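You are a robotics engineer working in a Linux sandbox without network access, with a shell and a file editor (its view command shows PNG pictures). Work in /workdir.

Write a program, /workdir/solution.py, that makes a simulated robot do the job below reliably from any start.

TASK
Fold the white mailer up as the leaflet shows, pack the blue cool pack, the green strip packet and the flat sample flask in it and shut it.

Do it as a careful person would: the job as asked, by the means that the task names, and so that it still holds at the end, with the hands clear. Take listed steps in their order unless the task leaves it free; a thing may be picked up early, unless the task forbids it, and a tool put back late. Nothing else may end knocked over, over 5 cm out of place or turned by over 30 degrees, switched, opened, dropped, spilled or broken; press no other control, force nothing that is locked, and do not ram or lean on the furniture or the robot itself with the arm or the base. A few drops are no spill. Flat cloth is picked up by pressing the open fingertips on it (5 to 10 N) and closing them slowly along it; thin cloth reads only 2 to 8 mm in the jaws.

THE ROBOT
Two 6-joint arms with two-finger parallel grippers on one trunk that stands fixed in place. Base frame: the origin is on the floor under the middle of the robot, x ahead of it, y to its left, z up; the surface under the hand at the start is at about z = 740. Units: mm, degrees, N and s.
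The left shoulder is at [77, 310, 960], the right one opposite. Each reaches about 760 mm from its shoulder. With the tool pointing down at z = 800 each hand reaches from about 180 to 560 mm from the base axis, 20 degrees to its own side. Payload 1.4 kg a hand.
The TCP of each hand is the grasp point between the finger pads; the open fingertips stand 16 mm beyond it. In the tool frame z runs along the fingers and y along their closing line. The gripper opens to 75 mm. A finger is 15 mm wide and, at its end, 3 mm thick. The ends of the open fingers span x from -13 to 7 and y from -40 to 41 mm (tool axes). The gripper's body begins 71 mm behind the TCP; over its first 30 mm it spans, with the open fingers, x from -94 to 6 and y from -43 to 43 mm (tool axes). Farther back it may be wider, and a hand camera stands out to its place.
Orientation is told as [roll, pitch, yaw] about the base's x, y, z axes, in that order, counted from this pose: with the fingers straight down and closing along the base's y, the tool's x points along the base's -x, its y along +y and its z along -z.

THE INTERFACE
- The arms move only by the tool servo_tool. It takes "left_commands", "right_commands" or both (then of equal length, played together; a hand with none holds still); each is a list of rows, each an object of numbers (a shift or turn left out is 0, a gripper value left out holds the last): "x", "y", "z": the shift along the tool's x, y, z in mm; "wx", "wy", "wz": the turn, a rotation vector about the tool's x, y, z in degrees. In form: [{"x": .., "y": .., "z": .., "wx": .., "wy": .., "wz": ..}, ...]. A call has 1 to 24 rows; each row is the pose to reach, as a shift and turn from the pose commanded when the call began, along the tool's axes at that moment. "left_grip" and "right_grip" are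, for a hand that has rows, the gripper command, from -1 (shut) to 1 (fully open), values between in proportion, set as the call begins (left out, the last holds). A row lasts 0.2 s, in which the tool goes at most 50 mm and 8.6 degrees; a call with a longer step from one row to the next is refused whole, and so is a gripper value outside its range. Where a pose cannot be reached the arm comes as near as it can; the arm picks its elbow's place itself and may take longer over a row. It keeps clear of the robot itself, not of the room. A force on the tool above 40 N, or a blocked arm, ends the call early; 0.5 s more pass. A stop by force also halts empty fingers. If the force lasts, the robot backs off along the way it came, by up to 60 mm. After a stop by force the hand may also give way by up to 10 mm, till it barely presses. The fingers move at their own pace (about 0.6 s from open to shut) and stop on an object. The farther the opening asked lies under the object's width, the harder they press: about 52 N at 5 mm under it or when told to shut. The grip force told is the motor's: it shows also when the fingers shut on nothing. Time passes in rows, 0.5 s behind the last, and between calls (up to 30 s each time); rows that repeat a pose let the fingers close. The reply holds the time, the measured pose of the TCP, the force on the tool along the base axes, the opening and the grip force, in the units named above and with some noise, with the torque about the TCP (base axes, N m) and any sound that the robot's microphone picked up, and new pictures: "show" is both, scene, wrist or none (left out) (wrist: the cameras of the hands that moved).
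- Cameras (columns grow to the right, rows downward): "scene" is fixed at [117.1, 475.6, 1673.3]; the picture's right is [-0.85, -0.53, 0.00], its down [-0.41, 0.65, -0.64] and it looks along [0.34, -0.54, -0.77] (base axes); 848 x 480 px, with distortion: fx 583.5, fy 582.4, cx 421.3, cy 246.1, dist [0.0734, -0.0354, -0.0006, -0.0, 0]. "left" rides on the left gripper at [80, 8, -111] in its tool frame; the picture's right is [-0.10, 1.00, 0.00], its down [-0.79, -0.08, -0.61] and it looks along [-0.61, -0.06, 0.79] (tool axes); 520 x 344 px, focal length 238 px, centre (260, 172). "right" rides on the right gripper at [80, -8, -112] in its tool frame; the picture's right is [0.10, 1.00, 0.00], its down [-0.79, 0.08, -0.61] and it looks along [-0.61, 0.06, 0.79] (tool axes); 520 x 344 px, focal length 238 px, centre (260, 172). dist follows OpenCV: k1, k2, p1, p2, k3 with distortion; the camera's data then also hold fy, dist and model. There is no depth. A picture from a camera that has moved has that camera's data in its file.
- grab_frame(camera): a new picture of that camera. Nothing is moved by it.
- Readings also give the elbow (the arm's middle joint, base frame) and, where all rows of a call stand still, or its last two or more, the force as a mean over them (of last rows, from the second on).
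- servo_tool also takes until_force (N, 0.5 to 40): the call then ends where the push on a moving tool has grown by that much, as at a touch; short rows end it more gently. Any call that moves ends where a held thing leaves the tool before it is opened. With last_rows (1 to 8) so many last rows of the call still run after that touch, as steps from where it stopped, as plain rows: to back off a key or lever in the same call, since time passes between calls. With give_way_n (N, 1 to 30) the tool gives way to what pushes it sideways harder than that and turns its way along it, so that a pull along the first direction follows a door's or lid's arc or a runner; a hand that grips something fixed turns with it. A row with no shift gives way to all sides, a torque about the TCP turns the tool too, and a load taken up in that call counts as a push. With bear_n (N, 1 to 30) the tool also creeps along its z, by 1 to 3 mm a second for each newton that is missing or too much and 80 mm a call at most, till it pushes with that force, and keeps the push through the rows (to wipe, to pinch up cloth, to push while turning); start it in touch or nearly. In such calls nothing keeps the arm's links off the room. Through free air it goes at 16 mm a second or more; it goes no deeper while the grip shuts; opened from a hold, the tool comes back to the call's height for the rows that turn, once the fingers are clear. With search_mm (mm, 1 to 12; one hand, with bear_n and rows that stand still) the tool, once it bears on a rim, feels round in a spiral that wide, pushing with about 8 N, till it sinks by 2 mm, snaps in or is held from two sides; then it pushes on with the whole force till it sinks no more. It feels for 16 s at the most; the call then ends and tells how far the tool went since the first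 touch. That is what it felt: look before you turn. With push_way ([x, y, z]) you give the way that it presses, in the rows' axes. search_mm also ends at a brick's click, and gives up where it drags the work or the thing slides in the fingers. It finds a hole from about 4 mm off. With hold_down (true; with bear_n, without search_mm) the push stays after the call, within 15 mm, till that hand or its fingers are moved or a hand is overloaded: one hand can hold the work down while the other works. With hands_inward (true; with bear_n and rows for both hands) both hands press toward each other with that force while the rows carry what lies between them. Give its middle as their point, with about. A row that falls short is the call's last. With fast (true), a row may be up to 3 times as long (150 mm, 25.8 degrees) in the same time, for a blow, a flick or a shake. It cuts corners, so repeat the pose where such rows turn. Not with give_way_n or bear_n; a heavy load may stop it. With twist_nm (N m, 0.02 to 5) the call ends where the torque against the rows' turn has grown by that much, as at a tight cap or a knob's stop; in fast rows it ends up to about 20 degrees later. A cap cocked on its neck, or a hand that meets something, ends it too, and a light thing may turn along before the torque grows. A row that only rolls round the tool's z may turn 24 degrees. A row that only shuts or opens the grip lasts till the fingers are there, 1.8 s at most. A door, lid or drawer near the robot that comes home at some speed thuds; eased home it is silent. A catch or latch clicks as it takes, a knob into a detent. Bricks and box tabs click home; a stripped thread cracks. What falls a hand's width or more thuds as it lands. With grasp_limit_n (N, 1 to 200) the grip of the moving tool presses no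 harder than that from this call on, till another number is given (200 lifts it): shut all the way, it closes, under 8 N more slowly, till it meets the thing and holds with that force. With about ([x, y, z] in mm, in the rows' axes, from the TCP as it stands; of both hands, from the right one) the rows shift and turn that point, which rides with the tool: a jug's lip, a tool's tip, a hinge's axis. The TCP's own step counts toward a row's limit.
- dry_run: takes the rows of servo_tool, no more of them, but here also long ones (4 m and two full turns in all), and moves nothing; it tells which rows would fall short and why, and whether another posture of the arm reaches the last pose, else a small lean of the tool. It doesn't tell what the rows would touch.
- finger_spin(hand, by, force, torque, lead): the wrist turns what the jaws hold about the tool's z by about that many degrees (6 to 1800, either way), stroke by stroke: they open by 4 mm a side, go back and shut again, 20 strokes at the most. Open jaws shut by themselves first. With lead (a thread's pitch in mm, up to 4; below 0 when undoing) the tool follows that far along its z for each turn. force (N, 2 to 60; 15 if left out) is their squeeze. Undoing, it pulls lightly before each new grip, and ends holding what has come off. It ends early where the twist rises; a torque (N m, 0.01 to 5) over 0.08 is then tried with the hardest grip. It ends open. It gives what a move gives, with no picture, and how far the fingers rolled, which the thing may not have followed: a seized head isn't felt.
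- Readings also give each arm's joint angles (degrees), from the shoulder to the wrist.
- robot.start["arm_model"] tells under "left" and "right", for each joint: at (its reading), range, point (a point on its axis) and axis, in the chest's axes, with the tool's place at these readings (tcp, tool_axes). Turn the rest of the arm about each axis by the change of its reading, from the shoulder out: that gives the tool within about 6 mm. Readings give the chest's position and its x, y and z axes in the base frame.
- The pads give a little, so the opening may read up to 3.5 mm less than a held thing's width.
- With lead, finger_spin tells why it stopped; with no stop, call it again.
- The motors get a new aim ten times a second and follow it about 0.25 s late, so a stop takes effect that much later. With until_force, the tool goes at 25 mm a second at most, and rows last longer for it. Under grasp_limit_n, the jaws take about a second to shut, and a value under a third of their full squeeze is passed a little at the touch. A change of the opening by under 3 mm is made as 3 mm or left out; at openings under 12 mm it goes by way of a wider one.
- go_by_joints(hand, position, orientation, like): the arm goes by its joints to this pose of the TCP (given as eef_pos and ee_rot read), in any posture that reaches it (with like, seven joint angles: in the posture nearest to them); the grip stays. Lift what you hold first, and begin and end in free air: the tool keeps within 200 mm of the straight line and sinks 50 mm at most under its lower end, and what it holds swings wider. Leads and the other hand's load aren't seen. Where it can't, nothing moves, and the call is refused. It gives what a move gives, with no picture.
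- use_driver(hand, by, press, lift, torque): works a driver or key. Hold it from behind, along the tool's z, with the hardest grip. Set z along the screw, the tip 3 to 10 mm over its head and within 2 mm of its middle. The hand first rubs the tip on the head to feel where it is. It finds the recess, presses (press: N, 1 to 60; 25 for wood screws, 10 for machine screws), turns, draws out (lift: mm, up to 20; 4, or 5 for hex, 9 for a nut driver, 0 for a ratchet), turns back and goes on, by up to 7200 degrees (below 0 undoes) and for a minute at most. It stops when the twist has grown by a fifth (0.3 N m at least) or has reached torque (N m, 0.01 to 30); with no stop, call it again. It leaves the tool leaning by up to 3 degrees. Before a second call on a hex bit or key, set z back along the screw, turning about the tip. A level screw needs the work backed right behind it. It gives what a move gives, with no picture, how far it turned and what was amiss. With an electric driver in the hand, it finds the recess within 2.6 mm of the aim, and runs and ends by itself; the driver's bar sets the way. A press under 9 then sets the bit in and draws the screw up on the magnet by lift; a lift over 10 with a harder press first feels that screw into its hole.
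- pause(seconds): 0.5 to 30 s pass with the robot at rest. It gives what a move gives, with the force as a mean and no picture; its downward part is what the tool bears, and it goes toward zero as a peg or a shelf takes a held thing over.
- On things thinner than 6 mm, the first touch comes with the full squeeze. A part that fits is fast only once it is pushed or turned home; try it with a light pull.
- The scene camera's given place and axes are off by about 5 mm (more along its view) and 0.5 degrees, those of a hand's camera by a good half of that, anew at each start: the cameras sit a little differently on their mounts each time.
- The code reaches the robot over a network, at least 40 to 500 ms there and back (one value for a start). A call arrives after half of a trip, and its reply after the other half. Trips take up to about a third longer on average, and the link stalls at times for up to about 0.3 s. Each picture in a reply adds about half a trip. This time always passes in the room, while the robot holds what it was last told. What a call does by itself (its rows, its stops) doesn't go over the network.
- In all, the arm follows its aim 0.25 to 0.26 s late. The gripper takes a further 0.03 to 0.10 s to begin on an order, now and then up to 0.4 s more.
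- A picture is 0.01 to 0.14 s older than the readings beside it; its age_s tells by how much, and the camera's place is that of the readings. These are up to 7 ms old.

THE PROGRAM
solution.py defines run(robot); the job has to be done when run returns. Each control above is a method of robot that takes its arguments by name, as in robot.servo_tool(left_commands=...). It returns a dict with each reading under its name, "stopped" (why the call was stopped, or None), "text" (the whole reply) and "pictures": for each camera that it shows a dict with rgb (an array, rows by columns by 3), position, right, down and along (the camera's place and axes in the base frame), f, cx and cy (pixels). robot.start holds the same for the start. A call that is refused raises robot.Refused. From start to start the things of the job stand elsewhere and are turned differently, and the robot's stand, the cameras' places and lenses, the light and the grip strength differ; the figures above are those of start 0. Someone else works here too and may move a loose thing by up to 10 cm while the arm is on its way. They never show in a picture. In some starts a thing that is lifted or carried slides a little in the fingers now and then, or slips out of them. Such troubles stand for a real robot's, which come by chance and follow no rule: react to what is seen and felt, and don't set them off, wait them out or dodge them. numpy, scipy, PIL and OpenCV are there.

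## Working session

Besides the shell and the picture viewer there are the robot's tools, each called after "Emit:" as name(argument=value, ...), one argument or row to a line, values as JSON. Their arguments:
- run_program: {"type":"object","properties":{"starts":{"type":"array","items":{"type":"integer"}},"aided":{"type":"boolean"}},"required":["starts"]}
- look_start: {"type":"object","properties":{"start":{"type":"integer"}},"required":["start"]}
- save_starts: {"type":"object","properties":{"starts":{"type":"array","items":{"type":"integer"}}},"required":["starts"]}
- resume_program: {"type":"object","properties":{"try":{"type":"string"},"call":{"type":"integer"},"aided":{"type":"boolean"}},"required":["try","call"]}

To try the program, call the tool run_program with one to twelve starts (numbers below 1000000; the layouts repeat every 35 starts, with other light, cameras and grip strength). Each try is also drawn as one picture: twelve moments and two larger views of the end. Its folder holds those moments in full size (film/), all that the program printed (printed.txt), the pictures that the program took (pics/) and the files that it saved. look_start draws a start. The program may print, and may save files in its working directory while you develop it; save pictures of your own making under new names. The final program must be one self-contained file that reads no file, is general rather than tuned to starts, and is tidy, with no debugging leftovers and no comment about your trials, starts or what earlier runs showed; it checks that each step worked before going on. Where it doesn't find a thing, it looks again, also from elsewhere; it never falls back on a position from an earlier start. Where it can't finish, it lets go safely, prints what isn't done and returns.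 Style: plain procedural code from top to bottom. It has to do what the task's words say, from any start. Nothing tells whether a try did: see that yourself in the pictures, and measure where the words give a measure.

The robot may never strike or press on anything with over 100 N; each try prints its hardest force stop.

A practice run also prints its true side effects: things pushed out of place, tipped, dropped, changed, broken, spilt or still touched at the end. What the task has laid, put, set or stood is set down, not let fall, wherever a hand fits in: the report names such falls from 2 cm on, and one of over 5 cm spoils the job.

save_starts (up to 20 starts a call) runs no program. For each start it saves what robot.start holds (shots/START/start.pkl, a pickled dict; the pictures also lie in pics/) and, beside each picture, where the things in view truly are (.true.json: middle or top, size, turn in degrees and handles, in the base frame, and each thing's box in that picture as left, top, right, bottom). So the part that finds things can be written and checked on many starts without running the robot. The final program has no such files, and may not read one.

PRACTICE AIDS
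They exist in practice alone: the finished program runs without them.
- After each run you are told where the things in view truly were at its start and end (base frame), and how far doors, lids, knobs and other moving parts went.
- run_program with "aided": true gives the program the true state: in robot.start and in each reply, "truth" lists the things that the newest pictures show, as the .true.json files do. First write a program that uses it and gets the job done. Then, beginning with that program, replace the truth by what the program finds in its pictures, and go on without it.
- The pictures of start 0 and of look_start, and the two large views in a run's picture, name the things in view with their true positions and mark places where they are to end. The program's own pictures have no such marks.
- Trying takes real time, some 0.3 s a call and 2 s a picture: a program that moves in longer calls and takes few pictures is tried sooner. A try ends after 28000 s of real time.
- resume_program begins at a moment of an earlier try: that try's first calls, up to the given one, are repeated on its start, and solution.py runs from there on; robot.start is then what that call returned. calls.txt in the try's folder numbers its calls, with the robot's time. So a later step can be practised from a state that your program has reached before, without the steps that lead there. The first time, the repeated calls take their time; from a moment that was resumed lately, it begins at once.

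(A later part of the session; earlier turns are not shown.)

```bash
cd /workdir; ls dev runs | head -100; wc -l dev/*.py
```

```text
dev:
__pycache__
blank.py
build.py
calib.py
cam.py
common.py
d1.py
d2.py
d3.py
dry.py
ex.py
fit.py
g1.py
g2.py
g3.py
g4.py
geo.py
harness.py
lib.py
main.py
mont.py
t1.py
tr.py
x1.py
x2.py
x3.py
x4.py
x5.py
z.png
z2.png

runs:
003_start27
004_start21
004_start27
005_start27
006_start27
007_start27
008_start27
009_start27
010_start27
011_start27
012_start27
012_start32
013_start27
014_start27
015_start27
016_start27
017_start27
018_start27
019_start132
019_start27
019_start62
019_start97
020_start132
020_start27
020_start62
020_start97
021_start27
021_start62
022_start27
022_start62
023_start27
023_start62
024_start27
025_start27
    3 dev/blank.py
    5 dev/build.py
   43 dev/calib.py
   18 dev/cam.py
   92 dev/common.py
   14 dev/d1.py
   14 dev/d2.py
   12 dev/d3.py
   45 dev/dry.py
   61 dev/ex.py
   37 dev/fit.py
   17 dev/g1.py
   23 dev/g2.py
   12 dev/g3.py
   13 dev/g4.py
   93 dev/geo.py
  103 dev/harness.py
   78 dev/lib.py
  645 dev/main.py
   15 dev/mont.py
   11 dev/t1.py
    8 dev/tr.py
   66 dev/x1.py
   39 dev/x2.py
   42 dev/x3.py
   97 dev/x4.py
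   54 dev/x5.py
 1660 total
```

```bash
cd /workdir/dev; cat main.py
```

```text
"""Fold the white mailer, pack the cool pack, the strip packet and the flask in it, and shut it."""
from collections import namedtuple
from types import SimpleNamespace

import cv2
import numpy as np
from scipy.spatial.transform import Rotation

TABLE = 740.0
LEFT, RIGHT = -1, 1
NAME = {LEFT: "left", RIGHT: "right"}
S = SimpleNamespace()


class Failed(Exception):
    pass


# ---------------------------------------------------------------- geometry

def vec(*v):
    return np.array(v, float)


def unit(v):
    v = np.array(v, float)
    return v / np.linalg.norm(v)


def sin(a):
    return np.sin(np.radians(a))


def cos(a):
    return np.cos(np.radians(a))


def atan(y, x):
    return np.degrees(np.arctan2(y, x))


def wrap(a):
    return (a + 180) % 360 - 180


def turn(v):
    """Rotation matrix of a rotation vector in degrees."""
    return cv2.Rodrigues(np.radians(np.array(v, float)))[0]


def turn_of(R):
    return np.degrees(Rotation.from_matrix(R).as_rotvec())


def rx(a):
    return turn((a, 0, 0))


def ry(a):
    return turn((0, a, 0))


def rz(a):
    return turn((0, 0, a))


def attitude(along, camera):
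    """Tool axes with the fingers pointing along one direction and the camera's side facing another."""
    z = unit(along)
    x = unit(vec(*camera) - z * (z @ vec(*camera)))
    return np.c_[x, np.cross(z, x), z]


def leaning(heading, lean, roll=0):
    """Fingers that point down and by `lean` toward `heading`; with no roll the camera trails."""
    return rz(heading) @ ry(-lean) @ rz(roll) @ DOWN


DOWN = np.diag([-1.0, 1.0, -1.0])

# ---------------------------------------------------------------- the arms

LOW = vec(-148, -88, 2, -88, 2, -118)
HIGH = vec(173, 118, 175, 88, 178, 118)
STIFFNESS = vec(60, 68, 60, 12, 11.3, 9)  # N m per radian
FRICTION = vec(.3, .5, .5, .4, .4, .3)  # degrees by which a joint trails its command
FLANGE = np.array([[0, 0, 1.0], [0, 1, 0], [-1, 0, 0]])
TIP = vec(0, 0, 16)
HAND_CORNERS = np.array([(x, y * s, z) for s in (1, -1) for x, y, z in (
    (104, 22, -104), (104, 22, -138), (70, 22, -104), (8, 43, -60), (8, 43, -101), (-94, 43, -50), (-94, 43, -101),
    (-44, 32, -190), (-12, 0, -190))], float)


def shoulder(hand):
    return vec(60, -300 * hand, 960)


def chain(hand, q):
    """The tool's place and axes, and a point and the axis of each joint."""
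    R = rz(hand * q[0])
    p0 = shoulder(hand)
    p1 = p0 + R @ vec(20, 0, 0)
    axes = [vec(0, 0, hand)] + [R[:, 1]] * 3
    R = R @ ry(q[1])
    p2 = p1 + R @ vec(0, 0, 264)
    R = R @ ry(q[2] - 90)
    p3 = p2 + R @ vec(245, 0, 60)
    R = R @ ry(q[3])
    p4 = p3 + R @ vec(74, 0, 0)
    axes.append(-hand * R[:, 2])
    R = R @ rz(-hand * (q[4] - 90))
    axes.append(hand * R[:, 0])
    R = R @ rx(hand * q[5])
    return p4 + R @ vec(166.3, 0, -44), R @ FLANGE, np.array([p0, p1, p2, p3, p4, p4]), np.array(axes)


def joints(hand, p, R):
    """Joint angles for a tool pose, and how many degrees they keep from their limits."""
    w = p - R @ vec(44, 0, 166.3) - shoulder(hand)
    azimuth = atan(w[1], w[0])
    M = rz(-azimuth) @ R @ FLANGE.T
    swing = np.degrees(np.arcsin(np.clip(M[1, 0], -1, 1)))
    pitch = wrap(atan(-M[2, 0], M[0, 0]) - 90) + 90
    N = (ry(pitch) @ rz(swing)).T @ M
    u, v = np.hypot(w[0], w[1]) - 20 - 74 * cos(pitch), w[2] + 74 * sin(pitch)
    span, upper, fore = np.hypot(u, v), 264, np.hypot(245, 60)
    bend = np.degrees(np.arccos(np.clip((span ** 2 - upper ** 2 - fore ** 2) / (2 * upper * fore), -1, 1)))
    lift = atan(u, v) - atan(fore * sin(bend), upper + fore * cos(bend))
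    elbow = bend + atan(60, 245)
    q = vec(hand * azimuth, lift, elbow, pitch - lift - elbow + 90, 90 - hand * swing, hand * atan(N[2, 1], N[1, 1]))
    return q, min((q - LOW).min(), (HIGH - q).min(), (upper + fore - span) / 2)


def read_pose(hand):
    R = Rotation.from_euler("xyz", S.reply[NAME[hand] + "_ee_rot"], degrees=True).as_matrix() @ DOWN
    return vec(*S.reply[NAME[hand] + "_eef_pos"]), R


def read_joints(hand):
    return joints(hand, *read_pose(hand))[0]


def joint_error(hand):
    """True minus read joint angles: the joints' offsets and the first joint's play."""
    return S.offset[hand] + vec(S.play[hand] * S.slack[hand], 0, 0, 0, 0, 0)


def true_pose(hand):
    return chain(hand, read_joints(hand) + joint_error(hand))[:2]


def width(hand):
    return S.reply[NAME[hand] + "_width"]


# A waypoint: where a point of the tool is to be, the tool's axes, the force that it is to exert,
# that point in tool axes, and the longest step of a row on the way there.
Way = namedtuple("Way", "at R force point step")


def way(at, R, force=(0, 0, 0), point=TIP, step=45):
    return Way(vec(*at), R, vec(*force), vec(*point), step)


def box_way(at, R, force=(0, 0, 0), point=TIP, step=45):
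    """The same, given in the mailer's frame."""
    M = rz(S.box[2])
    return way(from_box(at), M @ R, M @ vec(*force), point, step)


def from_box(at):
    return vec(S.box[0], S.box[1], TABLE) + rz(S.box[2]) @ vec(*at)


def to_box(at):
    return rz(-S.box[2]) @ (at - vec(S.box[0], S.box[1], TABLE))


def point_now(hand, point=TIP):
    p, R = true_pose(hand)
    return p + R @ vec(*point)


def way_joints(hand, w):
    """Joint angles for a waypoint, and how well they keep from their limits and the hand from the trunk."""
    p = w.at - w.R @ w.point
    q, margin = joints(hand, p, w.R)
    corners = HAND_CORNERS @ w.R.T + p
    from_trunk = np.maximum(corners[:, 0] - 160, np.abs(corners[:, 2] - 821) - 41).min()
    return q, min(margin, from_trunk / 3)


def between(a, b, n):
    start = a.at + a.R @ (b.point - a.point)
    spin = turn_of(a.R.T @ b.R)
    return [Way(start + (b.at - start) * t, a.R @ turn(spin * t), a.force + (b.force - a.force) * t, b.point, b.step)
            for t in np.arange(1, n + 1) / n]


def rows_between(a, b):
    far = np.linalg.norm(b.at - a.at - a.R @ (b.point - a.point)) + 3 * np.linalg.norm(b.force - a.force)
    spin = np.linalg.norm(turn_of(a.R.T @ b.R))
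    return between(a, b, max(1, int(np.ceil(max(far / b.step, spin / (15 if b.step >= 30 else 8)) - .01))))


def command_for(hand, w):
    """The pose to command so that the soft, rubbing, miscalibrated arm gets to a waypoint with its force."""
    q = way_joints(hand, w)[0]
    points, axes = chain(hand, q)[2:]
    give = np.degrees(np.cross(axes, (w.at - points) / 1000) @ w.force / STIFFNESS)
    S.drift[hand] = np.clip(S.drift[hand] + (q - S.last_joints[hand]) / .4, -1, 1)
    S.last_joints[hand] = q
    S.slack[hand] = np.clip(-S.drift[hand][0] - give[0] / .15, -1, 1)
    q = q + give + FRICTION * S.drift[hand] - joint_error(hand)
    if w.force.any():
        q[2] = max(q[2], 20)
    return chain(hand, np.clip(q, np.maximum(LOW + 1, (-200, -200, 18, -200, -200, -200)), HIGH - 1))[:2]


def move(ways, grips=None, dwell=0, **options):
    """Takes each hand through its waypoints, all hands together; grips are openings in mm."""
    paths = {}
    for hand, hand_ways in ways.items():
        paths[hand] = []
        for w in hand_ways:
            for row in rows_between(S.aim[hand], w):
                paths[hand].append(command_for(hand, row))
            S.aim[hand] = w
    for hand in grips or {}:
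        paths.setdefault(hand, [])
    count = max(1, max(len(path) for path in paths.values()) + dwell)
    for hand, path in paths.items():
        path += [path[-1] if path else S.command[hand]] * (count - len(path))
    for first in range(0, count, 24):
        call, fast = dict(options), False
        for hand, path in paths.items():
            p0, R0 = S.command[hand]
            rows = []
            for p, R in path[first:first + 24]:
                fast |= np.linalg.norm(p - S.command[hand][0]) > 48
                fast |= np.linalg.norm(turn_of(S.command[hand][1].T @ R)) > 8.4
                rows.append(dict(zip(("x", "y", "z", "wx", "wy", "wz"), map(float, (*R0.T @ (p - p0), *turn_of(R0.T @ R))))))
                S.command[hand] = p, R
            call[NAME[hand] + "_commands"] = rows
            if hand in (grips or {}):
                call[NAME[hand] + "_grip"] = float(np.clip(grips[hand] / 37.5 - 1, -1, 1))
        if fast:
            call["fast"] = True
        S.reply = S.robot.servo_tool(**call)
        S.heard += S.reply["text"]
        if S.reply["stopped"] or "out of reach" in S.reply["text"]:
            for hand in paths:
                take_pose_as_aim(hand)
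            return False
    return True


def take_pose_as_aim(hand):
    S.command[hand] = read_pose(hand)
    S.last_joints[hand] = read_joints(hand) + joint_error(hand)
    S.aim[hand] = way(point_now(hand), true_pose(hand)[1])


def begin(robot):
    S.robot, S.reply, S.heard = robot, robot.start, ""
    S.offset = {hand: np.zeros(6) for hand in NAME}
    S.drift = {hand: np.zeros(6) for hand in NAME}
    S.play = {hand: .3 for hand in NAME}
    S.slack = {hand: 0.0 for hand in NAME}
    S.command, S.aim, S.last_joints = {}, {}, {}
    S.folds = {name: 0.0 for name in PANELS if name != "base"}
    S.tone = {hand: unit((15, 11, 7)) for hand in NAME}
    S.mount = {hand: told_mount(hand, robot.start["pictures"][NAME[hand]]) for hand in NAME}
    S.box = vec(420, 0, 0)
    S.doubt = np.diag(vec(300, 300, 180, *[1, 1, 1.5, 2.5, 2.5, 2.5, .3] * 2) ** 2)
    for hand in NAME:
        take_pose_as_aim(hand)


# ---------------------------------------------------------------- the mailer
# Its frame: the origin under the middle of the base, x to its right, y toward the lid.

CARD = 2.6
Panel = namedtuple("Panel", "parent hinge axis outline")


def mirrored(half):
    return np.array(half + [(-x, y) for x, y in half[::-1] if x], float)


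PANELS = {
    "base": Panel(None, (0, 0), (1, 0), mirrored([(98.2, 54), (98.2, -54)])),
    "front": Panel("base", (0, -54), (-1, 0), mirrored([(96, -54), (96, -117), (10, -117), (7, -110), (0, -107)])),
    "back": Panel("base", (0, 54), (1, 0), mirrored([(96, 117), (96, 54)])),
    "lid": Panel("back", (0, 117), (1, 0), mirrored([(88.4, 221.5), (88.4, 117)])),
    "flap": Panel("lid", (0, 221.5), (1, 0),
                  mirrored([(62, 277.5), (70, 276), (77, 271.5), (81.5, 265), (83, 257), (83, 221.5)])),
}
for side in NAME:
    ear = np.array([(95, 114.5), (120, 113), (144, 99), (144, 60), (141, 57), (95, 57)])
    for name, parent, x, outline in (
            ("front ear", "front", 95, ear[::-1] * (1, -1)),
            ("back ear", "back", 95, ear),
            ("outer", "base", 98.2, [(98.2, 55.3), (162, 55.3), (162, -55.3), (98.2, -55.3)]),
            ("top", ("outer", side), 161.2, [(161.2, 52), (168.2, 52), (168.2, -52), (161.2, -52)]),
            ("inner", ("top", side), 168.2, [(168.2, 51.8), (227.5, 49), (227.5, -49), (168.2, -51.8)]),
            ("wing", "lid", 87, [(87, 215.8), (140.5, 196), (140.5, 164), (132, 151), (122, 139), (110, 128.5),
                                 (98, 121.5), (87, 119)])):
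        PANELS[name, side] = Panel(parent, (side * x, 0), (0, -side), (np.array(outline) * (side, 1))[::side])


def panel_frames(folds):
    """For each panel, the turn and shift that take a point of the flat blank to its folded place."""
    frames = {"base": (np.eye(3), np.zeros(3))}
    for name, panel in PANELS.items():
        if panel.parent:
            R, p = frames[panel.parent]
            hinge, fold = vec(*panel.hinge, CARD / 2), turn(vec(*panel.axis, 0) * folds.get(name, 0))
            frames[name] = R @ fold, p + R @ (hinge - fold @ hinge)
    return frames


def on_panel(name, x, y, folds, above=0):
    R, p = panel_frames(folds)[name]
    return R @ vec(x, y, CARD / 2 + above) + p


def lineage(name):
    return [name] + lineage(PANELS[name].parent) if name else []


def rim_samples(outline, step=6):
    """Points along an outline and its direction there."""
    samples = []
    for a, b in zip(outline, np.roll(outline, -1, 0)):
        n = int(np.linalg.norm(b - a) / step + .3)
        samples += [(*(a + (b - a) * (k + .5) / n), *unit(b - a)) for k in range(n)]
    return np.array(samples)


RIMS = {name: rim_samples(panel.outline) for name, panel in PANELS.items()}

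# ---------------------------------------------------------------- pictures

# `contrast` is each pixel's distance from the table's colour, `table` marks the pixels that have that colour.
Shot = namedtuple("Shot", "hand joints slack opening f centre rgb contrast table")
FINGER_EDGE = np.array([(6, .1, 16), (6, 1.8, 16), (6.8, 5.6, -11.6), (6.8, 22.8, -51.5)])


def shot_of(hand, picture):
    rgb = cv2.GaussianBlur(picture["rgb"].astype(np.float32), (0, 0), .7)
    r, g, b = rgb.transpose(2, 0, 1)
    brown = (r > 1.45 * b) & (r > 1.12 * g) & (r < 1.75 * g) & (g > 1.1 * b) & (r > 45)
    if brown.sum() > 3000:
        S.tone[hand] = unit(np.median(rgb[brown], 0))
    contrast = np.linalg.norm(np.cross(rgb, S.tone[hand]), axis=2).astype(np.float32)
    table = (contrast < .13 * np.linalg.norm(rgb, axis=2)) & (r > 35)
    return Shot(hand, read_joints(hand), S.slack[hand], width(hand), picture["f"], vec(picture["cx"], picture["cy"]),
                rgb, contrast, table)


def snap(hand):
    return shot_of(hand, S.robot.grab_frame(camera=NAME[hand])["pictures"][NAME[hand]])


def told_mount(hand, picture):
    p, R = read_pose(hand)
    u, _, v = np.linalg.svd(np.c_[picture["right"], picture["down"], picture["along"]])
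    return R.T @ (picture["position"] - p), R.T @ u @ v


def shot_chain(shot):
    play = vec(S.play[shot.hand] * shot.slack, 0, 0, 0, 0, 0)
    return chain(shot.hand, shot.joints + S.offset[shot.hand] + play)


def camera_of(shot):
    p, R = shot_chain(shot)[:2]
    place, axes = S.mount[shot.hand]
    return p + R @ place, R @ axes


def project(shot, camera, points):
    seen = (points - camera[0]) @ camera[1]
    return shot.centre + shot.f * seen[..., :2] / np.maximum(seen[..., 2:], 5)


def sample(image, uv):
    return cv2.remap(image, uv[..., 0].astype(np.float32), uv[..., 1].astype(np.float32), cv2.INTER_LINEAR)


def robust_step(J, misses, scale, information, so_far):
    """A Gauss-Newton step that discounts outliers, and the information that the measurements add."""
    step = np.zeros(J.shape[1])
    for _ in range(6):
        weights = 1 / (1 + ((misses - J @ step) / scale) ** 2) ** 2
        gained = J.T @ (J * weights[:, None])
        step = np.linalg.solve(gained + information, J.T @ (weights * misses) - information @ so_far)
    return step, gained


def find_mount(shot):
    """Corrects the camera's place on the hand from the outline of the open fingers against the white card."""
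    grey = shot.rgb.mean(2)
    place, axes = S.mount[shot.hand]
    edge = FINGER_EDGE + (0, shot.opening / 2, 0)
    stretches = [(a * (1, s, 1), b * (1, s, 1), s, n)
                 for s in (1, -1) for a, b, n in zip(edge, edge[1:], (6, 12, 16))]
    points = np.array([a + (b - a) * (k + 2) / (n + 3) for a, b, s, n in stretches for k in range(n)])
    along = np.array([unit(b - a) * s for a, b, s, n in stretches for k in range(n)])
    tips = np.array([(6, s * (shot.opening / 2 + .9), 16) for s in (1, -1)])
    found = []
    for u, v in project(shot, (place, axes), tips).astype(int):
        patch = grey[v - 14:v + 22, u - 14:u + 15]
        labels = cv2.connectedComponents((patch < np.percentile(patch, (10, 90)).mean()).astype(np.uint8))[1]
        if np.percentile(patch[0], 20) < 2 * np.percentile(patch, 5) or not labels[-1].any():
            return None
        rows, columns = np.nonzero(labels == np.bincount(labels[-1][labels[-1] > 0]).argmax())
        found.append((u - 14 + columns[rows <= rows.min() + 1].mean(), v - 14.5 + rows.min()))

    def slopes(at, shift):
        return np.stack([project(shot, (place + shift + e * .01, axes), at) - project(shot, (place + shift, axes), at)
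                         for e in np.eye(3)], -1) / .01

    shift = np.zeros(3)
    for _ in range(3):
        misses = (found - project(shot, (place + shift, axes), tips)).ravel()
        shift += robust_step(slopes(tips, shift).reshape(4, 3), misses, 100, np.eye(3) * .02, shift)[0]
    coarse = shift.copy()
    for reach in (5, 3, 2):
        uv = project(shot, (place + shift, axes), points)
        normal = normals(project(shot, (place + shift, axes), points + along * .1) - uv)
        offsets = np.arange(-reach - .5, reach + .51, .25)
        values = sample(grey, uv[:, None] + normal[:, None] * offsets[:, None])
        rise = np.maximum(values[:, 4:] - values[:, :-4], 0)
        peak = np.maximum(rise - .6 * rise.max(1, keepdims=True), 0) + 1e-9
        clear = rise.max(1) > 8
        J = np.einsum("nij,ni->nj", slopes(points, shift), normal)
        shift += robust_step(J[clear], (peak @ offsets[2:-2] / peak.sum(1))[clear], 1, np.eye(3) * .05, shift - coarse)[0]
    return shift + (1, 0, -2.5) if np.linalg.norm(shift) < 12 else None


def normals(directions):
    return np.c_[directions[:, 1], -directions[:, 0]] / (np.linalg.norm(directions, axis=1)[:, None] + 1e-9)


def find_edges(shot, uv, normal, reach):
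    """How far along each outward normal a thing gives way to the table, and whether it does."""
    offsets = np.arange(-reach - 3, reach + 3.01, .5)
    lines = uv[:, None] + normal[:, None] * offsets[:, None]
    contrast, table = sample(shot.contrast, lines), sample(shot.table.astype(np.float32), lines)
    drop = (contrast[:, 5:-7] - contrast[:, 7:-5]) * (contrast[:, 1:-11] > 30) * (table[:, 12:] > .5)
    n, k = np.arange(len(uv)), np.argmax(drop * np.exp(-.5 * (offsets[6:-6] / reach) ** 2), 1)
    k = np.clip(k, 1, drop.shape[1] - 2)
    before, at, after = drop[n, k - 1], drop[n, k], drop[n, k + 1]
    fine = np.clip((before - after) / (2 * (before - 2 * at + after) - 1e-6), -1, 1)
    return offsets[6:-6][k] + fine / 2, at > 7


def placed_panels(box, folds, eye):
    """Each panel's axes, and the place of its origin on the face that is turned to the eye."""
    M, placed = rz(box[2]), {}
    for name, (R, p) in panel_frames(folds).items():
        R, p = M @ R, M @ p + (box[0], box[1], TABLE)
        placed[name] = R, p + R[:, 2] * CARD * (R[:, 2] @ (eye - p) > 0)
    return placed


def silhouette(polygons, shape):
    mask = np.zeros(shape, np.uint8)
    for polygon in polygons:
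        cv2.fillPoly(mask, [np.round(np.clip(polygon, -4000, 4000) * 8).astype(np.int32)], 1, shift=3)
    return mask


def outlines(placed):
    return [PANELS[name].outline @ R[:, :2].T + p for name, (R, p) in placed.items()]


def mailer_rim(shot, camera, folds):
    """The points of the mailer's silhouette in a picture: place, pixel, outward normal and panel."""
    placed = placed_panels(S.box, folds, camera[0])
    names = [name for name in placed for _ in RIMS[name]]
    points = np.concatenate([RIMS[name][:, :2] @ R[:, :2].T + p for name, (R, p) in placed.items()])
    along = np.concatenate([RIMS[name][:, 2:] @ R[:, :2].T for name, (R, p) in placed.items()])
    uv = project(shot, camera, points)
    normal = normals(project(shot, camera, points + along) - uv)
    covered = silhouette([project(shot, camera, o) for o in outlines(placed)], shot.table.shape).astype(np.float32)
    ahead, behind = (sample(covered, uv[:, None] + normal[:, None] * vec(2, 3.5, 5)[:, None] * s) for s in (1, -1))
    normal[ahead[:, 0] > behind[:, 0]] *= -1
    keep = (np.minimum(ahead.max(1), behind.max(1)) < .3) & (np.abs(ahead[:, 0] - behind[:, 0]) > .6)
    keep &= (np.abs(uv - shot.centre) < shot.centre - 3).all(1) & ((points - camera[0]) @ camera[1][:, 2] > 40)
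    return points[keep], uv[keep], normal[keep], [name for name, kept in zip(names, keep) if kept]


def state_of(hand):
    """Where a hand's six joint offsets and its play lie in the estimated state, after the mailer's x, y and yaw."""
    return np.arange(7) + (3 if hand == LEFT else 10)


def fit_mailer(shot, loose=None, reaches=(10, 7, 5, 3, 2), guess=None):
    """Fits the mailer's outline to a picture: a Kalman update of its pose, of the arm's errors and of
    the loose folds (name: doubt in degrees). A guess is the pose at which the mailer seems to lie.
    Returns how many points of the outline were found."""
    hand, loose = shot.hand, loose or {}
    information = np.diag(1 / vec(*np.ones(17), 1.2, 1.2, 1.2, .4, .4, .4, *loose.values()) ** 2)
    information[:17, :17] = np.linalg.inv(S.doubt)
    so_far, found, targets = np.zeros(len(information)), 0, None
    if guess is not None:
        flat = np.c_[np.concatenate([rim[::4, :2] for rim in RIMS.values()]), np.zeros(sum(len(rim[::4]) for rim in RIMS.values()))]
        targets = project(shot, camera_of(shot), flat @ rz(guess[2]).T + (guess[0], guess[1], TABLE))
        near = (np.abs(targets - shot.centre) < shot.centre).all(1)
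        flat, targets = flat[near], targets[near]
    for reach in (0, 0, 0) * (guess is not None) + tuple(reaches):
        p, R, pivots, axes = shot_chain(shot)
        tip, (eye, lens) = p + R @ TIP, camera_of(shot)
        camera = tip + turn(so_far[20:23]) @ (eye - tip) + so_far[17:20], turn(so_far[20:23]) @ lens
        if reach:
            points, uv, normal, names = mailer_rim(shot, camera, S.folds)
            if len(points) < 10:
                return 0
            misses, clear = find_edges(shot, uv, normal, reach)
        else:
            points = np.tile(flat @ rz(S.box[2]).T + from_box((0, 0, 0)), (2, 1))
            normal, names = np.repeat(np.eye(2), len(flat), 0), ["base"] * len(points)
            misses = ((np.tile(targets, (2, 1)) - project(shot, camera, points)) * normal).sum(1)
            clear = np.ones(len(points), bool)
        here = project(shot, camera, points)
        slope = np.stack([((project(shot, camera, points + e * .1) - here) * normal).sum(1) / .1 for e in np.eye(3)], 1)

        def swing(axis, pivot):
            return np.radians(np.cross(points - pivot, slope) @ axis)

        J = np.zeros((len(points), len(so_far)))
        J[:, :3] = np.c_[slope[:, :2], swing(vec(0, 0, 1), from_box((0, 0, 0)))]
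        J[:, state_of(hand)] = -np.c_[np.transpose([swing(*joint) for joint in zip(axes, pivots)]),
                                      swing(axes[0], pivots[0]) * shot.slack]
        J[:, 17:23] = -np.c_[slope, np.transpose([swing(e, tip) for e in np.eye(3)])]
        placed = placed_panels(S.box, S.folds, eye)
        for k, name in enumerate(loose):
            R, p = placed[name]
            rides = [name in lineage(n) for n in names]
            J[:, 23 + k] = swing(R[:, :2] @ PANELS[name].axis, p + R[:, :2] @ PANELS[name].hinge) * rides
        step, gained = robust_step(J[clear], misses[clear], max(reach / 3, .8) if reach else 1000, information, so_far)
        found = int((clear & (np.abs(misses - J @ step) < 1.2)).sum())
        so_far += step
        S.box = S.box + step[:3]
        for h in NAME:
            S.offset[h], S.play[h] = S.offset[h] + step[state_of(h)[:6]], S.play[h] + step[state_of(h)[6]]
        for k, name in enumerate(loose):
            S.folds[name] += step[23 + k]
    S.doubt = np.linalg.inv(information + gained)[:17, :17]
    S.wobble = so_far[17:23]
    return found


def doubt_mailer(shift, yaw):
    """Notes that the mailer may have moved."""
    S.doubt[:3, :3] += np.diag(vec(shift, shift, yaw) ** 2)


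def from_above(shot, image, middle, half, cell, height=0.0):
    """A picture redrawn as a square map of the table: rows along x, columns along y."""
    steps = np.arange(-half, half + 1) * cell
    grid = np.stack(np.broadcast_arrays(middle[0] + steps[:, None], middle[1] + steps, TABLE + height), -1)
    return sample(image.astype(np.float32), project(shot, camera_of(shot), grid))


def search_mailer(shot, middle, reach, yaws, cell=4.0):
    """The pose near `middle` at which the mailer's silhouette best matches the gap in the table's colour."""
    eye, half, spare = camera_of(shot)[0], int(320 / cell), int(reach / cell)
    table = from_above(shot, shot.table, middle, half + spare, cell)
    best = -1, None
    for yaw in yaws:
        shadows = [(eye + (o - eye) * (eye[2] - TABLE) / np.maximum(eye[2] - o[:, 2:], 20))[:, :2]
                   for o in outlines(placed_panels((middle[0], middle[1], yaw), S.folds, eye))]
        shape = silhouette([(o - middle[:2])[:, ::-1] / cell + half for o in shadows], (2 * half + 1,) * 2)
        blurred = cv2.GaussianBlur(shape.astype(np.float32), (0, 0), 12 / cell)
        pattern = np.where(shape, -.1 - 2 * (1 - blurred), 2 * blurred).astype(np.float32)
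        _, score, _, (column, row) = cv2.minMaxLoc(cv2.matchTemplate(table, pattern, cv2.TM_CCORR))
        if score > best[0]:
            best = score, vec(middle[0] + (row - spare) * cell, middle[1] + (column - spare) * cell, yaw)
    return best[0] * cell ** 2 / 10, best[1]


# ---------------------------------------------------------------- looking about

def home(hand):
    return way((290, -290 * hand, TABLE + 190), DOWN)


def reachable(hand, ways, margin=3):
    return all(way_joints(hand, w)[1] > margin for w in ways)


def view_way(hand, target, R, distance, slant=18):
    """Puts the hand's camera at a distance from a target, which it sees at a slant from the fingers' direction."""
    return way(target - R @ vec(-sin(slant), 0, cos(slant)) * distance, R, point=S.mount[hand][0])


def heading_from_shoulder(hand, at):
    return atan(at[1] - shoulder(hand)[1], at[0] - shoulder(hand)[0])


def look(hand, loose=None, search=0):
    """Refits the mailer to a new picture, after a search that many mm round its expected place if asked."""
    shot = snap(hand)
    guess = search_mailer(shot, S.box, search, S.box[2] + np.arange(-1, 1.01, 3 / search ** .6) * search / 4)[1] if search else None
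    return fit_mailer(shot, loose, guess=guess)


def find_blank():
    shots = [shot_of(hand, S.robot.start["pictures"][NAME[hand]]) for hand in NAME]
    score, pose, shot = max(((*search_mailer(shot, vec(420, 0), 240, np.arange(-180, 180, 6)), shot) for shot in shots),
                            key=lambda found: found[0])
    S.box = pose
    return fit_mailer(shot) > 70


def calibrate(hand):
    """Views the flat blank from several postures, which tells the arm's errors and the camera's place."""
    middle = from_box((0, 10, 0))
    heading = heading_from_shoulder(hand, middle)
    shifts = []
    for lean, roll, distance, slant in ((5, 0, 300, 18), (15, -70, 280, 18), (35, 0, 260, 18), (15, 70, 280, 18),
                                        (5, 0, 205, 38), (10, 30 * hand, 205, 38)):
        views = [view_way(hand, middle, leaning(heading, lean + more, roll), distance, slant) for more in range(0, 40, 5)]
        views = [w for w in views if reachable(hand, [w]) and (w.at + w.R @ (TIP - w.point))[2] > TABLE + 35]
        if not views:
            continue
        move({hand: [views[0]._replace(step=70)]}, {hand: 75}, dwell=1)
        shot = snap(hand)
        shifts += [shift for shift in [find_mount(shot)] if shift is not None]
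        yield shot
    if shifts:
        S.mount[hand] = S.mount[hand][0] + np.median(shifts, 0), S.mount[hand][1]


def survey():
    if not find_blank():
        raise Failed("the mailer was not found")
    for hand in NAME:
        move({-hand: [home(-hand)]})
        for shot in list(calibrate(hand)):
            fit_mailer(shot, guess=search_mailer(shot, S.box, 40, S.box[2] + np.arange(-9, 10, 3))[1])
```

```bash
cd /workdir/dev; cat common.py harness.py build.py dry.py
```

```text
def tilted(toward_x, toward_y, camera):
    """Fingers that point down, their tips leading by these angles; the camera's side faces a heading."""
    return attitude((np.tan(np.radians(toward_x)), np.tan(np.radians(toward_y)), -1), (cos(camera), sin(camera), 0))


def raised(w, height, step=45):
    return w._replace(at=w.at + (0, 0, height), force=np.zeros(3), step=step)


def pushing(w, *force):
    return w._replace(force=rz(S.box[2]) @ vec(*force))


def easy(hand, at):
    """An attitude in which the hand reaches a place with its fingers as upright as may be."""
    far = np.linalg.norm((at - shoulder(hand))[:2])
    heading = heading_from_shoulder(hand, at)
    lean = np.interp(far, (400, 720), (0, 52))
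    return leaning(heading, lean, np.interp(far, (330, 450), (50, 0)) * hand - heading * .5)


def poses_between(start, goal, n):
    return [start + t * vec(*(goal - start)[:2], wrap(goal[2] - start[2])) for t in np.linspace(0, 1, n + 1)]


def press_spots(names, poses):
    """For each hand the best place on the named flat panels to drag the mailer through these poses by."""
    flat = silhouette([(PANELS[name].outline + 300) / 4 for name in names], (150, 150))
    spots = np.argwhere(cv2.erode(cv2.dilate(flat, np.ones((3, 3))), np.ones((9, 9))))[:, ::-1] * 4.0 - 300
    paths = np.array([spots @ rz(pose[2])[:2, :2].T + pose[:2] for pose in poses])
    chosen = {}
    for hand in NAME:
        far = np.linalg.norm(paths - shoulder(hand)[:2], axis=2).max(0)
        aside = (-hand * (paths[..., 1] - np.array(poses)[:, 1:2])).min(0)
        fit = (paths[..., 0].min(0) > max(S.edge + 20, 255)) & (far < 610)
        chosen[hand] = np.argmax(np.where(fit, np.minimum(aside, 130 + aside / 10) - np.maximum(far - 480, 0) / 4, -1e6))
        if not fit.any():
            return None
    apart = paths[:, chosen[LEFT], 1] - paths[:, chosen[RIGHT], 1]
    return {hand: paths[:, chosen[hand]] for hand in NAME} if apart.min() > 175 else None


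def slide_to(goal, names, press=8):
    """Drags and turns the mailer to a pose, in strokes of two fingertips pressed on its flat panels."""
    for _ in range(8):
        spin = wrap(goal[2] - S.box[2])
        if abs(spin) < 5 and np.linalg.norm((goal - S.box)[:2]) < 15:
            return
        for most in (100, 80, 65, 50, 35, 20, 0):
            end = vec(goal[0], goal[1], S.box[2] + np.clip(spin * 1.12, -most, most))
            poses = poses_between(S.box, end, int(max(abs(end[2] - S.box[2]) / 7, np.linalg.norm((end - S.box)[:2]) / 22)) + 2)
            paths = press_spots(names, poses)
            if paths:
                break
        else:
            raise Failed("the mailer lies out of reach")
        ways = {}
        for hand, path in paths.items():
            path = np.c_[path, np.full(len(path), TABLE + CARD)]
            down = way(path[0], easy(hand, path[0]), (0, 0, -press), step=20)
            ways[hand] = [raised(down, 60, 70), raised(down, 12), down] + [
                way(b, easy(hand, b), unit(b - a) * press * .75 + (0, 0, -press), step=60) for a, b in zip(path, path[1:])]
        move({hand: ways[hand][:2] for hand in NAME}, {hand: 0 for hand in NAME})
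        move({hand: ways[hand][2:] for hand in NAME})
        move({hand: [raised(S.aim[hand], 0), raised(S.aim[hand], 70)] for hand in NAME})
        S.box = end
        doubt_mailer(20, 8)
        for hand in NAME:
            look(hand, search=50)


def pad_of(R, heading, opening):
    """The tip of the finger whose pad faces a heading."""
    return vec(0, -opening / 2 * np.sign(R[:, 1] @ (cos(heading), sin(heading), 0)), 16)


def landing(w, height=60):
    """From above down to a waypoint, whose force comes only after the touch."""
    return [raised(w, height, 70), raised(w, 10, 30), raised(w, -1, 12), w._replace(step=20)]


def prise(hand, name, x, y, heading, roll, top, squeeze=9, press=17):
    """Lifts a flat panel: one fingertip stands behind its hinge, the other grips its edge, and the hand tips over."""
    axis, inward = vec(*PANELS[name].axis, 0), vec(cos(heading), sin(heading), 0)
    R = leaning(heading, 3, roll)
    foot = vec(x, y, CARD) + inward * 69
    move({hand: landing(box_way(foot, R, (0, 0, -press), pad_of(R, heading + 180, 75)))}, {hand: 75})
    move({}, {hand: 0}, grasp_limit_n=squeeze)
    heel = pad_of(R, heading + 180, width(hand))
    for ts in ((5, 10), (15,), (20,), (25,), (top,)):
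        move({hand: [box_way(foot, turn(axis * t) @ R, (0, 0, -press), heel, step=12) for t in ts]})
    move({hand: [raised(S.aim[hand], 0), raised(S.aim[hand], 60)]}, {hand: 75}, grasp_limit_n=200)


# ================================================================ dev harness
import os, pickle, glob, time, re, traceback
np.set_printoptions(precision=1, suppress=True, linewidth=200)
ORDER = ['front wall', 'back wall', 'lid', 'tuck flap'] + [s + ' ' + n for s in ('left', 'right') for n in ('front ear', 'back ear', 'outer wall', 'wall top', 'inner wall', 'lid wing')]
SHORT = ['F', 'B', 'Lid', 'Tk'] + [s + n for s in 'lr' for n in ('fe', 'be', 'O', 'T', 'I', 'W')]
KEYS = ['front', 'back', 'lid', 'flap'] + [(n, s) for s in (-1, 1) for n in ('front ear', 'back ear', 'outer', 'top', 'inner', 'wing')]
D = SimpleNamespace(n=0, T={}, t=0, f=None, t0=time.time(), verbose=True, fits=[])
START = int((re.findall(r'start(\d+)', os.getcwd()) or [0])[-1])


def log(*a):
    print(f'[{D.n} {D.t:.0f}s]', *a, file=D.f, flush=True)


def tbox():
    m = D.T['white mailer']
    return vec(*m['centre'][:2], m['yaw'])


def tfolds():
    return {k: D.T['white mailer ' + n]['now'] for k, n in zip(KEYS, ORDER) if 'white mailer ' + n in D.T}


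def tline():
    if 'white mailer' not in D.T:
        return ''
    m = D.T['white mailer']
    return f"box {m['centre'][0]:.0f} {m['centre'][1]:.0f} {m['yaw']:.0f}" + (f" tilt{m['tilt']}" if m['tilt'] else '') + ' ' + ' '.join(
        f"{k}={D.T['white mailer ' + n]['now']:.0f}" for k, n in zip(SHORT, ORDER) if 'white mailer ' + n in D.T and abs(D.T['white mailer ' + n]['now']) > 1.5)


def tip_line(h):
    M = rz(-S.box[2])
    return f"{'LR'[h > 0]} aim{to_box(S.aim[h].at + S.aim[h].R @ (TIP - S.aim[h].point)).round().astype(int)} tip{to_box(point_now(h)).round().astype(int)} F{(M @ vec(*S.reply[NAME[h] + '_ft_force'])).round().astype(int)} w{width(h):.0f}"


class Proxy:
    def __init__(s, robot):
        s.robot, s.start, s.Refused = robot, robot.start, robot.Refused
        s.note(robot.start)

    def note(s, r):
        for t in r.get('truth') or []:
            D.T[t['name']] = t
        D.t = r.get('t', D.t)

    def __getattr__(s, name):
        def call(**kw):
            r = getattr(s.robot, name)(**kw)
            D.n += 1
            s.note(r)
            if name == 'servo_tool':
                S.reply = r
                snd = [l[:90] for l in r['text'].split('\n') if re.search('sound|heard|click|thud|short', l)]
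                if D.verbose or r['stopped'] or snd:
                    log(*[tip_line(h) for h in NAME if NAME[h] + '_commands' in kw], '|', tline(), *snd, *(['STOP ' + r['stopped'][:80]] if r['stopped'] else []))
            return r
        return call


def save(tag=''):
    os.makedirs('st', exist_ok=True)
    d = {k: v for k, v in S.__dict__.items() if k != 'robot'}
    d['reply'] = {k: v for k, v in S.reply.items() if k != 'pictures'}
    d['aim'] = {h: tuple(w) for h, w in S.aim.items()}
    pickle.dump((d, D.T), open(f'st/{D.n}.pkl', 'wb'))
    log('SAVE', tag, f'real {time.time() - D.t0:.0f}s', tline())


def setup(robot, res=None):
    D.f = open('log.txt', 'w')
    if res:
        d, D.T = pickle.load(open(glob.glob(f'/workdir/runs/{res[0]}')[0] + f'/st/{res[1]}.pkl', 'rb'))
        S.__dict__.update(d)
        S.aim = {h: Way(*w) for h, w in S.aim.items()}
        D.n = res[1]
        S.robot = Proxy(robot)
    else:
        begin(Proxy(robot))


def scene(tag=''):
    S.robot.grab_frame(camera='scene')
    log('SCENE', tag, tline())


_fit = fit_mailer


def fit_mailer(shot, loose=None, *a, **kw):
    before = S.box.copy()
    p0 = shot_chain(shot)[0]
    n = _fit(shot, loose, *a, **kw)
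    if 'white mailer' in D.T:
        D.fits.append(dict(n=D.n, hand=shot.hand, q=shot.joints, slack=shot.slack, opening=shot.opening, box=tbox(), folds=tfolds(), mount=S.mount[shot.hand], est=S.box.copy(), rgb=shot.rgb.astype(np.uint8)))
        pickle.dump(D.fits[-1], open(f'fit{len(D.fits)}.pkl', 'wb'))
    e = S.box - tbox() if 'white mailer' in D.T else S.box
    log('FIT', 'LR'[shot.hand > 0], n, 'dbox', S.box - before, 'err', vec(e[0], e[1], wrap(e[2])), 'dtcp', shot_chain(shot)[0] - p0, 'wob', getattr(S, 'wobble', ''),
        *[f'{k}={S.folds[k]:.0f}/{tfolds().get(k)}' for k in loose or {}])
    return n
DRY = False
import sys
src=open('/workdir/dev/main.py').read()
if len(sys.argv)>1:
    src+=open('/workdir/dev/harness.py').read()+'\n\n'+open('/workdir/dev/common.py').read()+'\n\n'+open(sys.argv[1]).read()
compile(src,'s','exec'); open('/workdir/solution.py','w').write(src)
# runs solution.py against a fake robot that follows commands exactly (no pictures): catches slips in the code, limits and arm-arm meetings
import sys,os,pickle,numpy as np
os.makedirs('/tmp/dry_start27',exist_ok=True); os.chdir('/tmp/dry_start27'); sys.path.insert(0,'/workdir'); sys.path.insert(0,'/workdir/dev')
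import solution as M, geo
from scipy.spatial.transform import Rotation as Ro
from scipy.spatial import cKDTree
class Fake:
    Refused=RuntimeError
    def __init__(s):
        s.start=pickle.load(open('/workdir/shots/27/start.pkl','rb')); s.r=dict(s.start); s.r['text']=''; s.r['stopped']=None; s.t=0; s.cmd=None
    def servo_tool(s,**k):
        rows=len(k.get('left_commands') or k['right_commands']); worst={}; gap=(999,)
        for i in range(rows):
            now={}
            for h,n in M.NAME.items():
                p,R=s.cmd[h]
                if n+'_commands' in k:
                    r=k[n+'_commands'][i]; p,R=p+R@[r['x'],r['y'],r['z']],R@M.turn([r['wx'],r['wy'],r['wz']])
                    q,m=M.way_joints(h,M.way(p,R,point=(0,0,0)))
                    if m<worst.get(n,(6,))[0]: worst[n]=(round(m),i+1,q.round())
                now[h]=p,R
            C={h:geo.handpts(h,geo.way(*now[h],point=(0,0,0)),s.r[M.NAME[h]+'_width'])[0] for h in now}
            if np.linalg.norm(now[1][0]-now[-1][0])<420:
                T=cKDTree(np.concatenate([v[::3] for v in C[1].values()]))
                gap=min([gap]+[(round(T.query(v[::3],distance_upper_bound=60)[0].min().clip(0,999)),i+1,kk) for kk,v in C[-1].items()])
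        s.cmd=now; s.r=dict(s.r)
        if worst or gap[0]<25: print('call',M.D.n+1,worst,'gap',gap)
        for h,n in M.NAME.items():
            if n+'_commands' in k:
                w=M.S.aim[h]; p,R=M.chain(h,M.way_joints(h,w)[0]-M.joint_error(h))[:2]
                s.r[n+'_eef_pos']=p; s.r[n+'_ee_rot']=Ro.from_matrix(R@M.DOWN).as_euler('xyz',degrees=True)
                if n+'_grip' in k: s.r[n+'_width']=(k[n+'_grip']+1)*37.5
        s.t+=rows*.2+.7; s.r['t']=s.t; s.r['text']=''; s.r['stopped']=None; return s.r
    def grab_frame(s,camera): return {'pictures':s.start['pictures']}
    def pause(s,seconds): return s.r
M.look=lambda *a,**k: 200
M.fit_mailer=lambda *a,**k: 200
_setup=M.setup
def setup(robot,res=None):
    _setup(robot,res)
    if res: robot.r=dict(M.S.reply)
    robot.cmd=dict(M.S.command)
M.setup=setup; M.DRY=True
if __name__=='__main__':
    f=Fake(); M.run(f); print('sim time',f.t,'calls',M.D.n)
```

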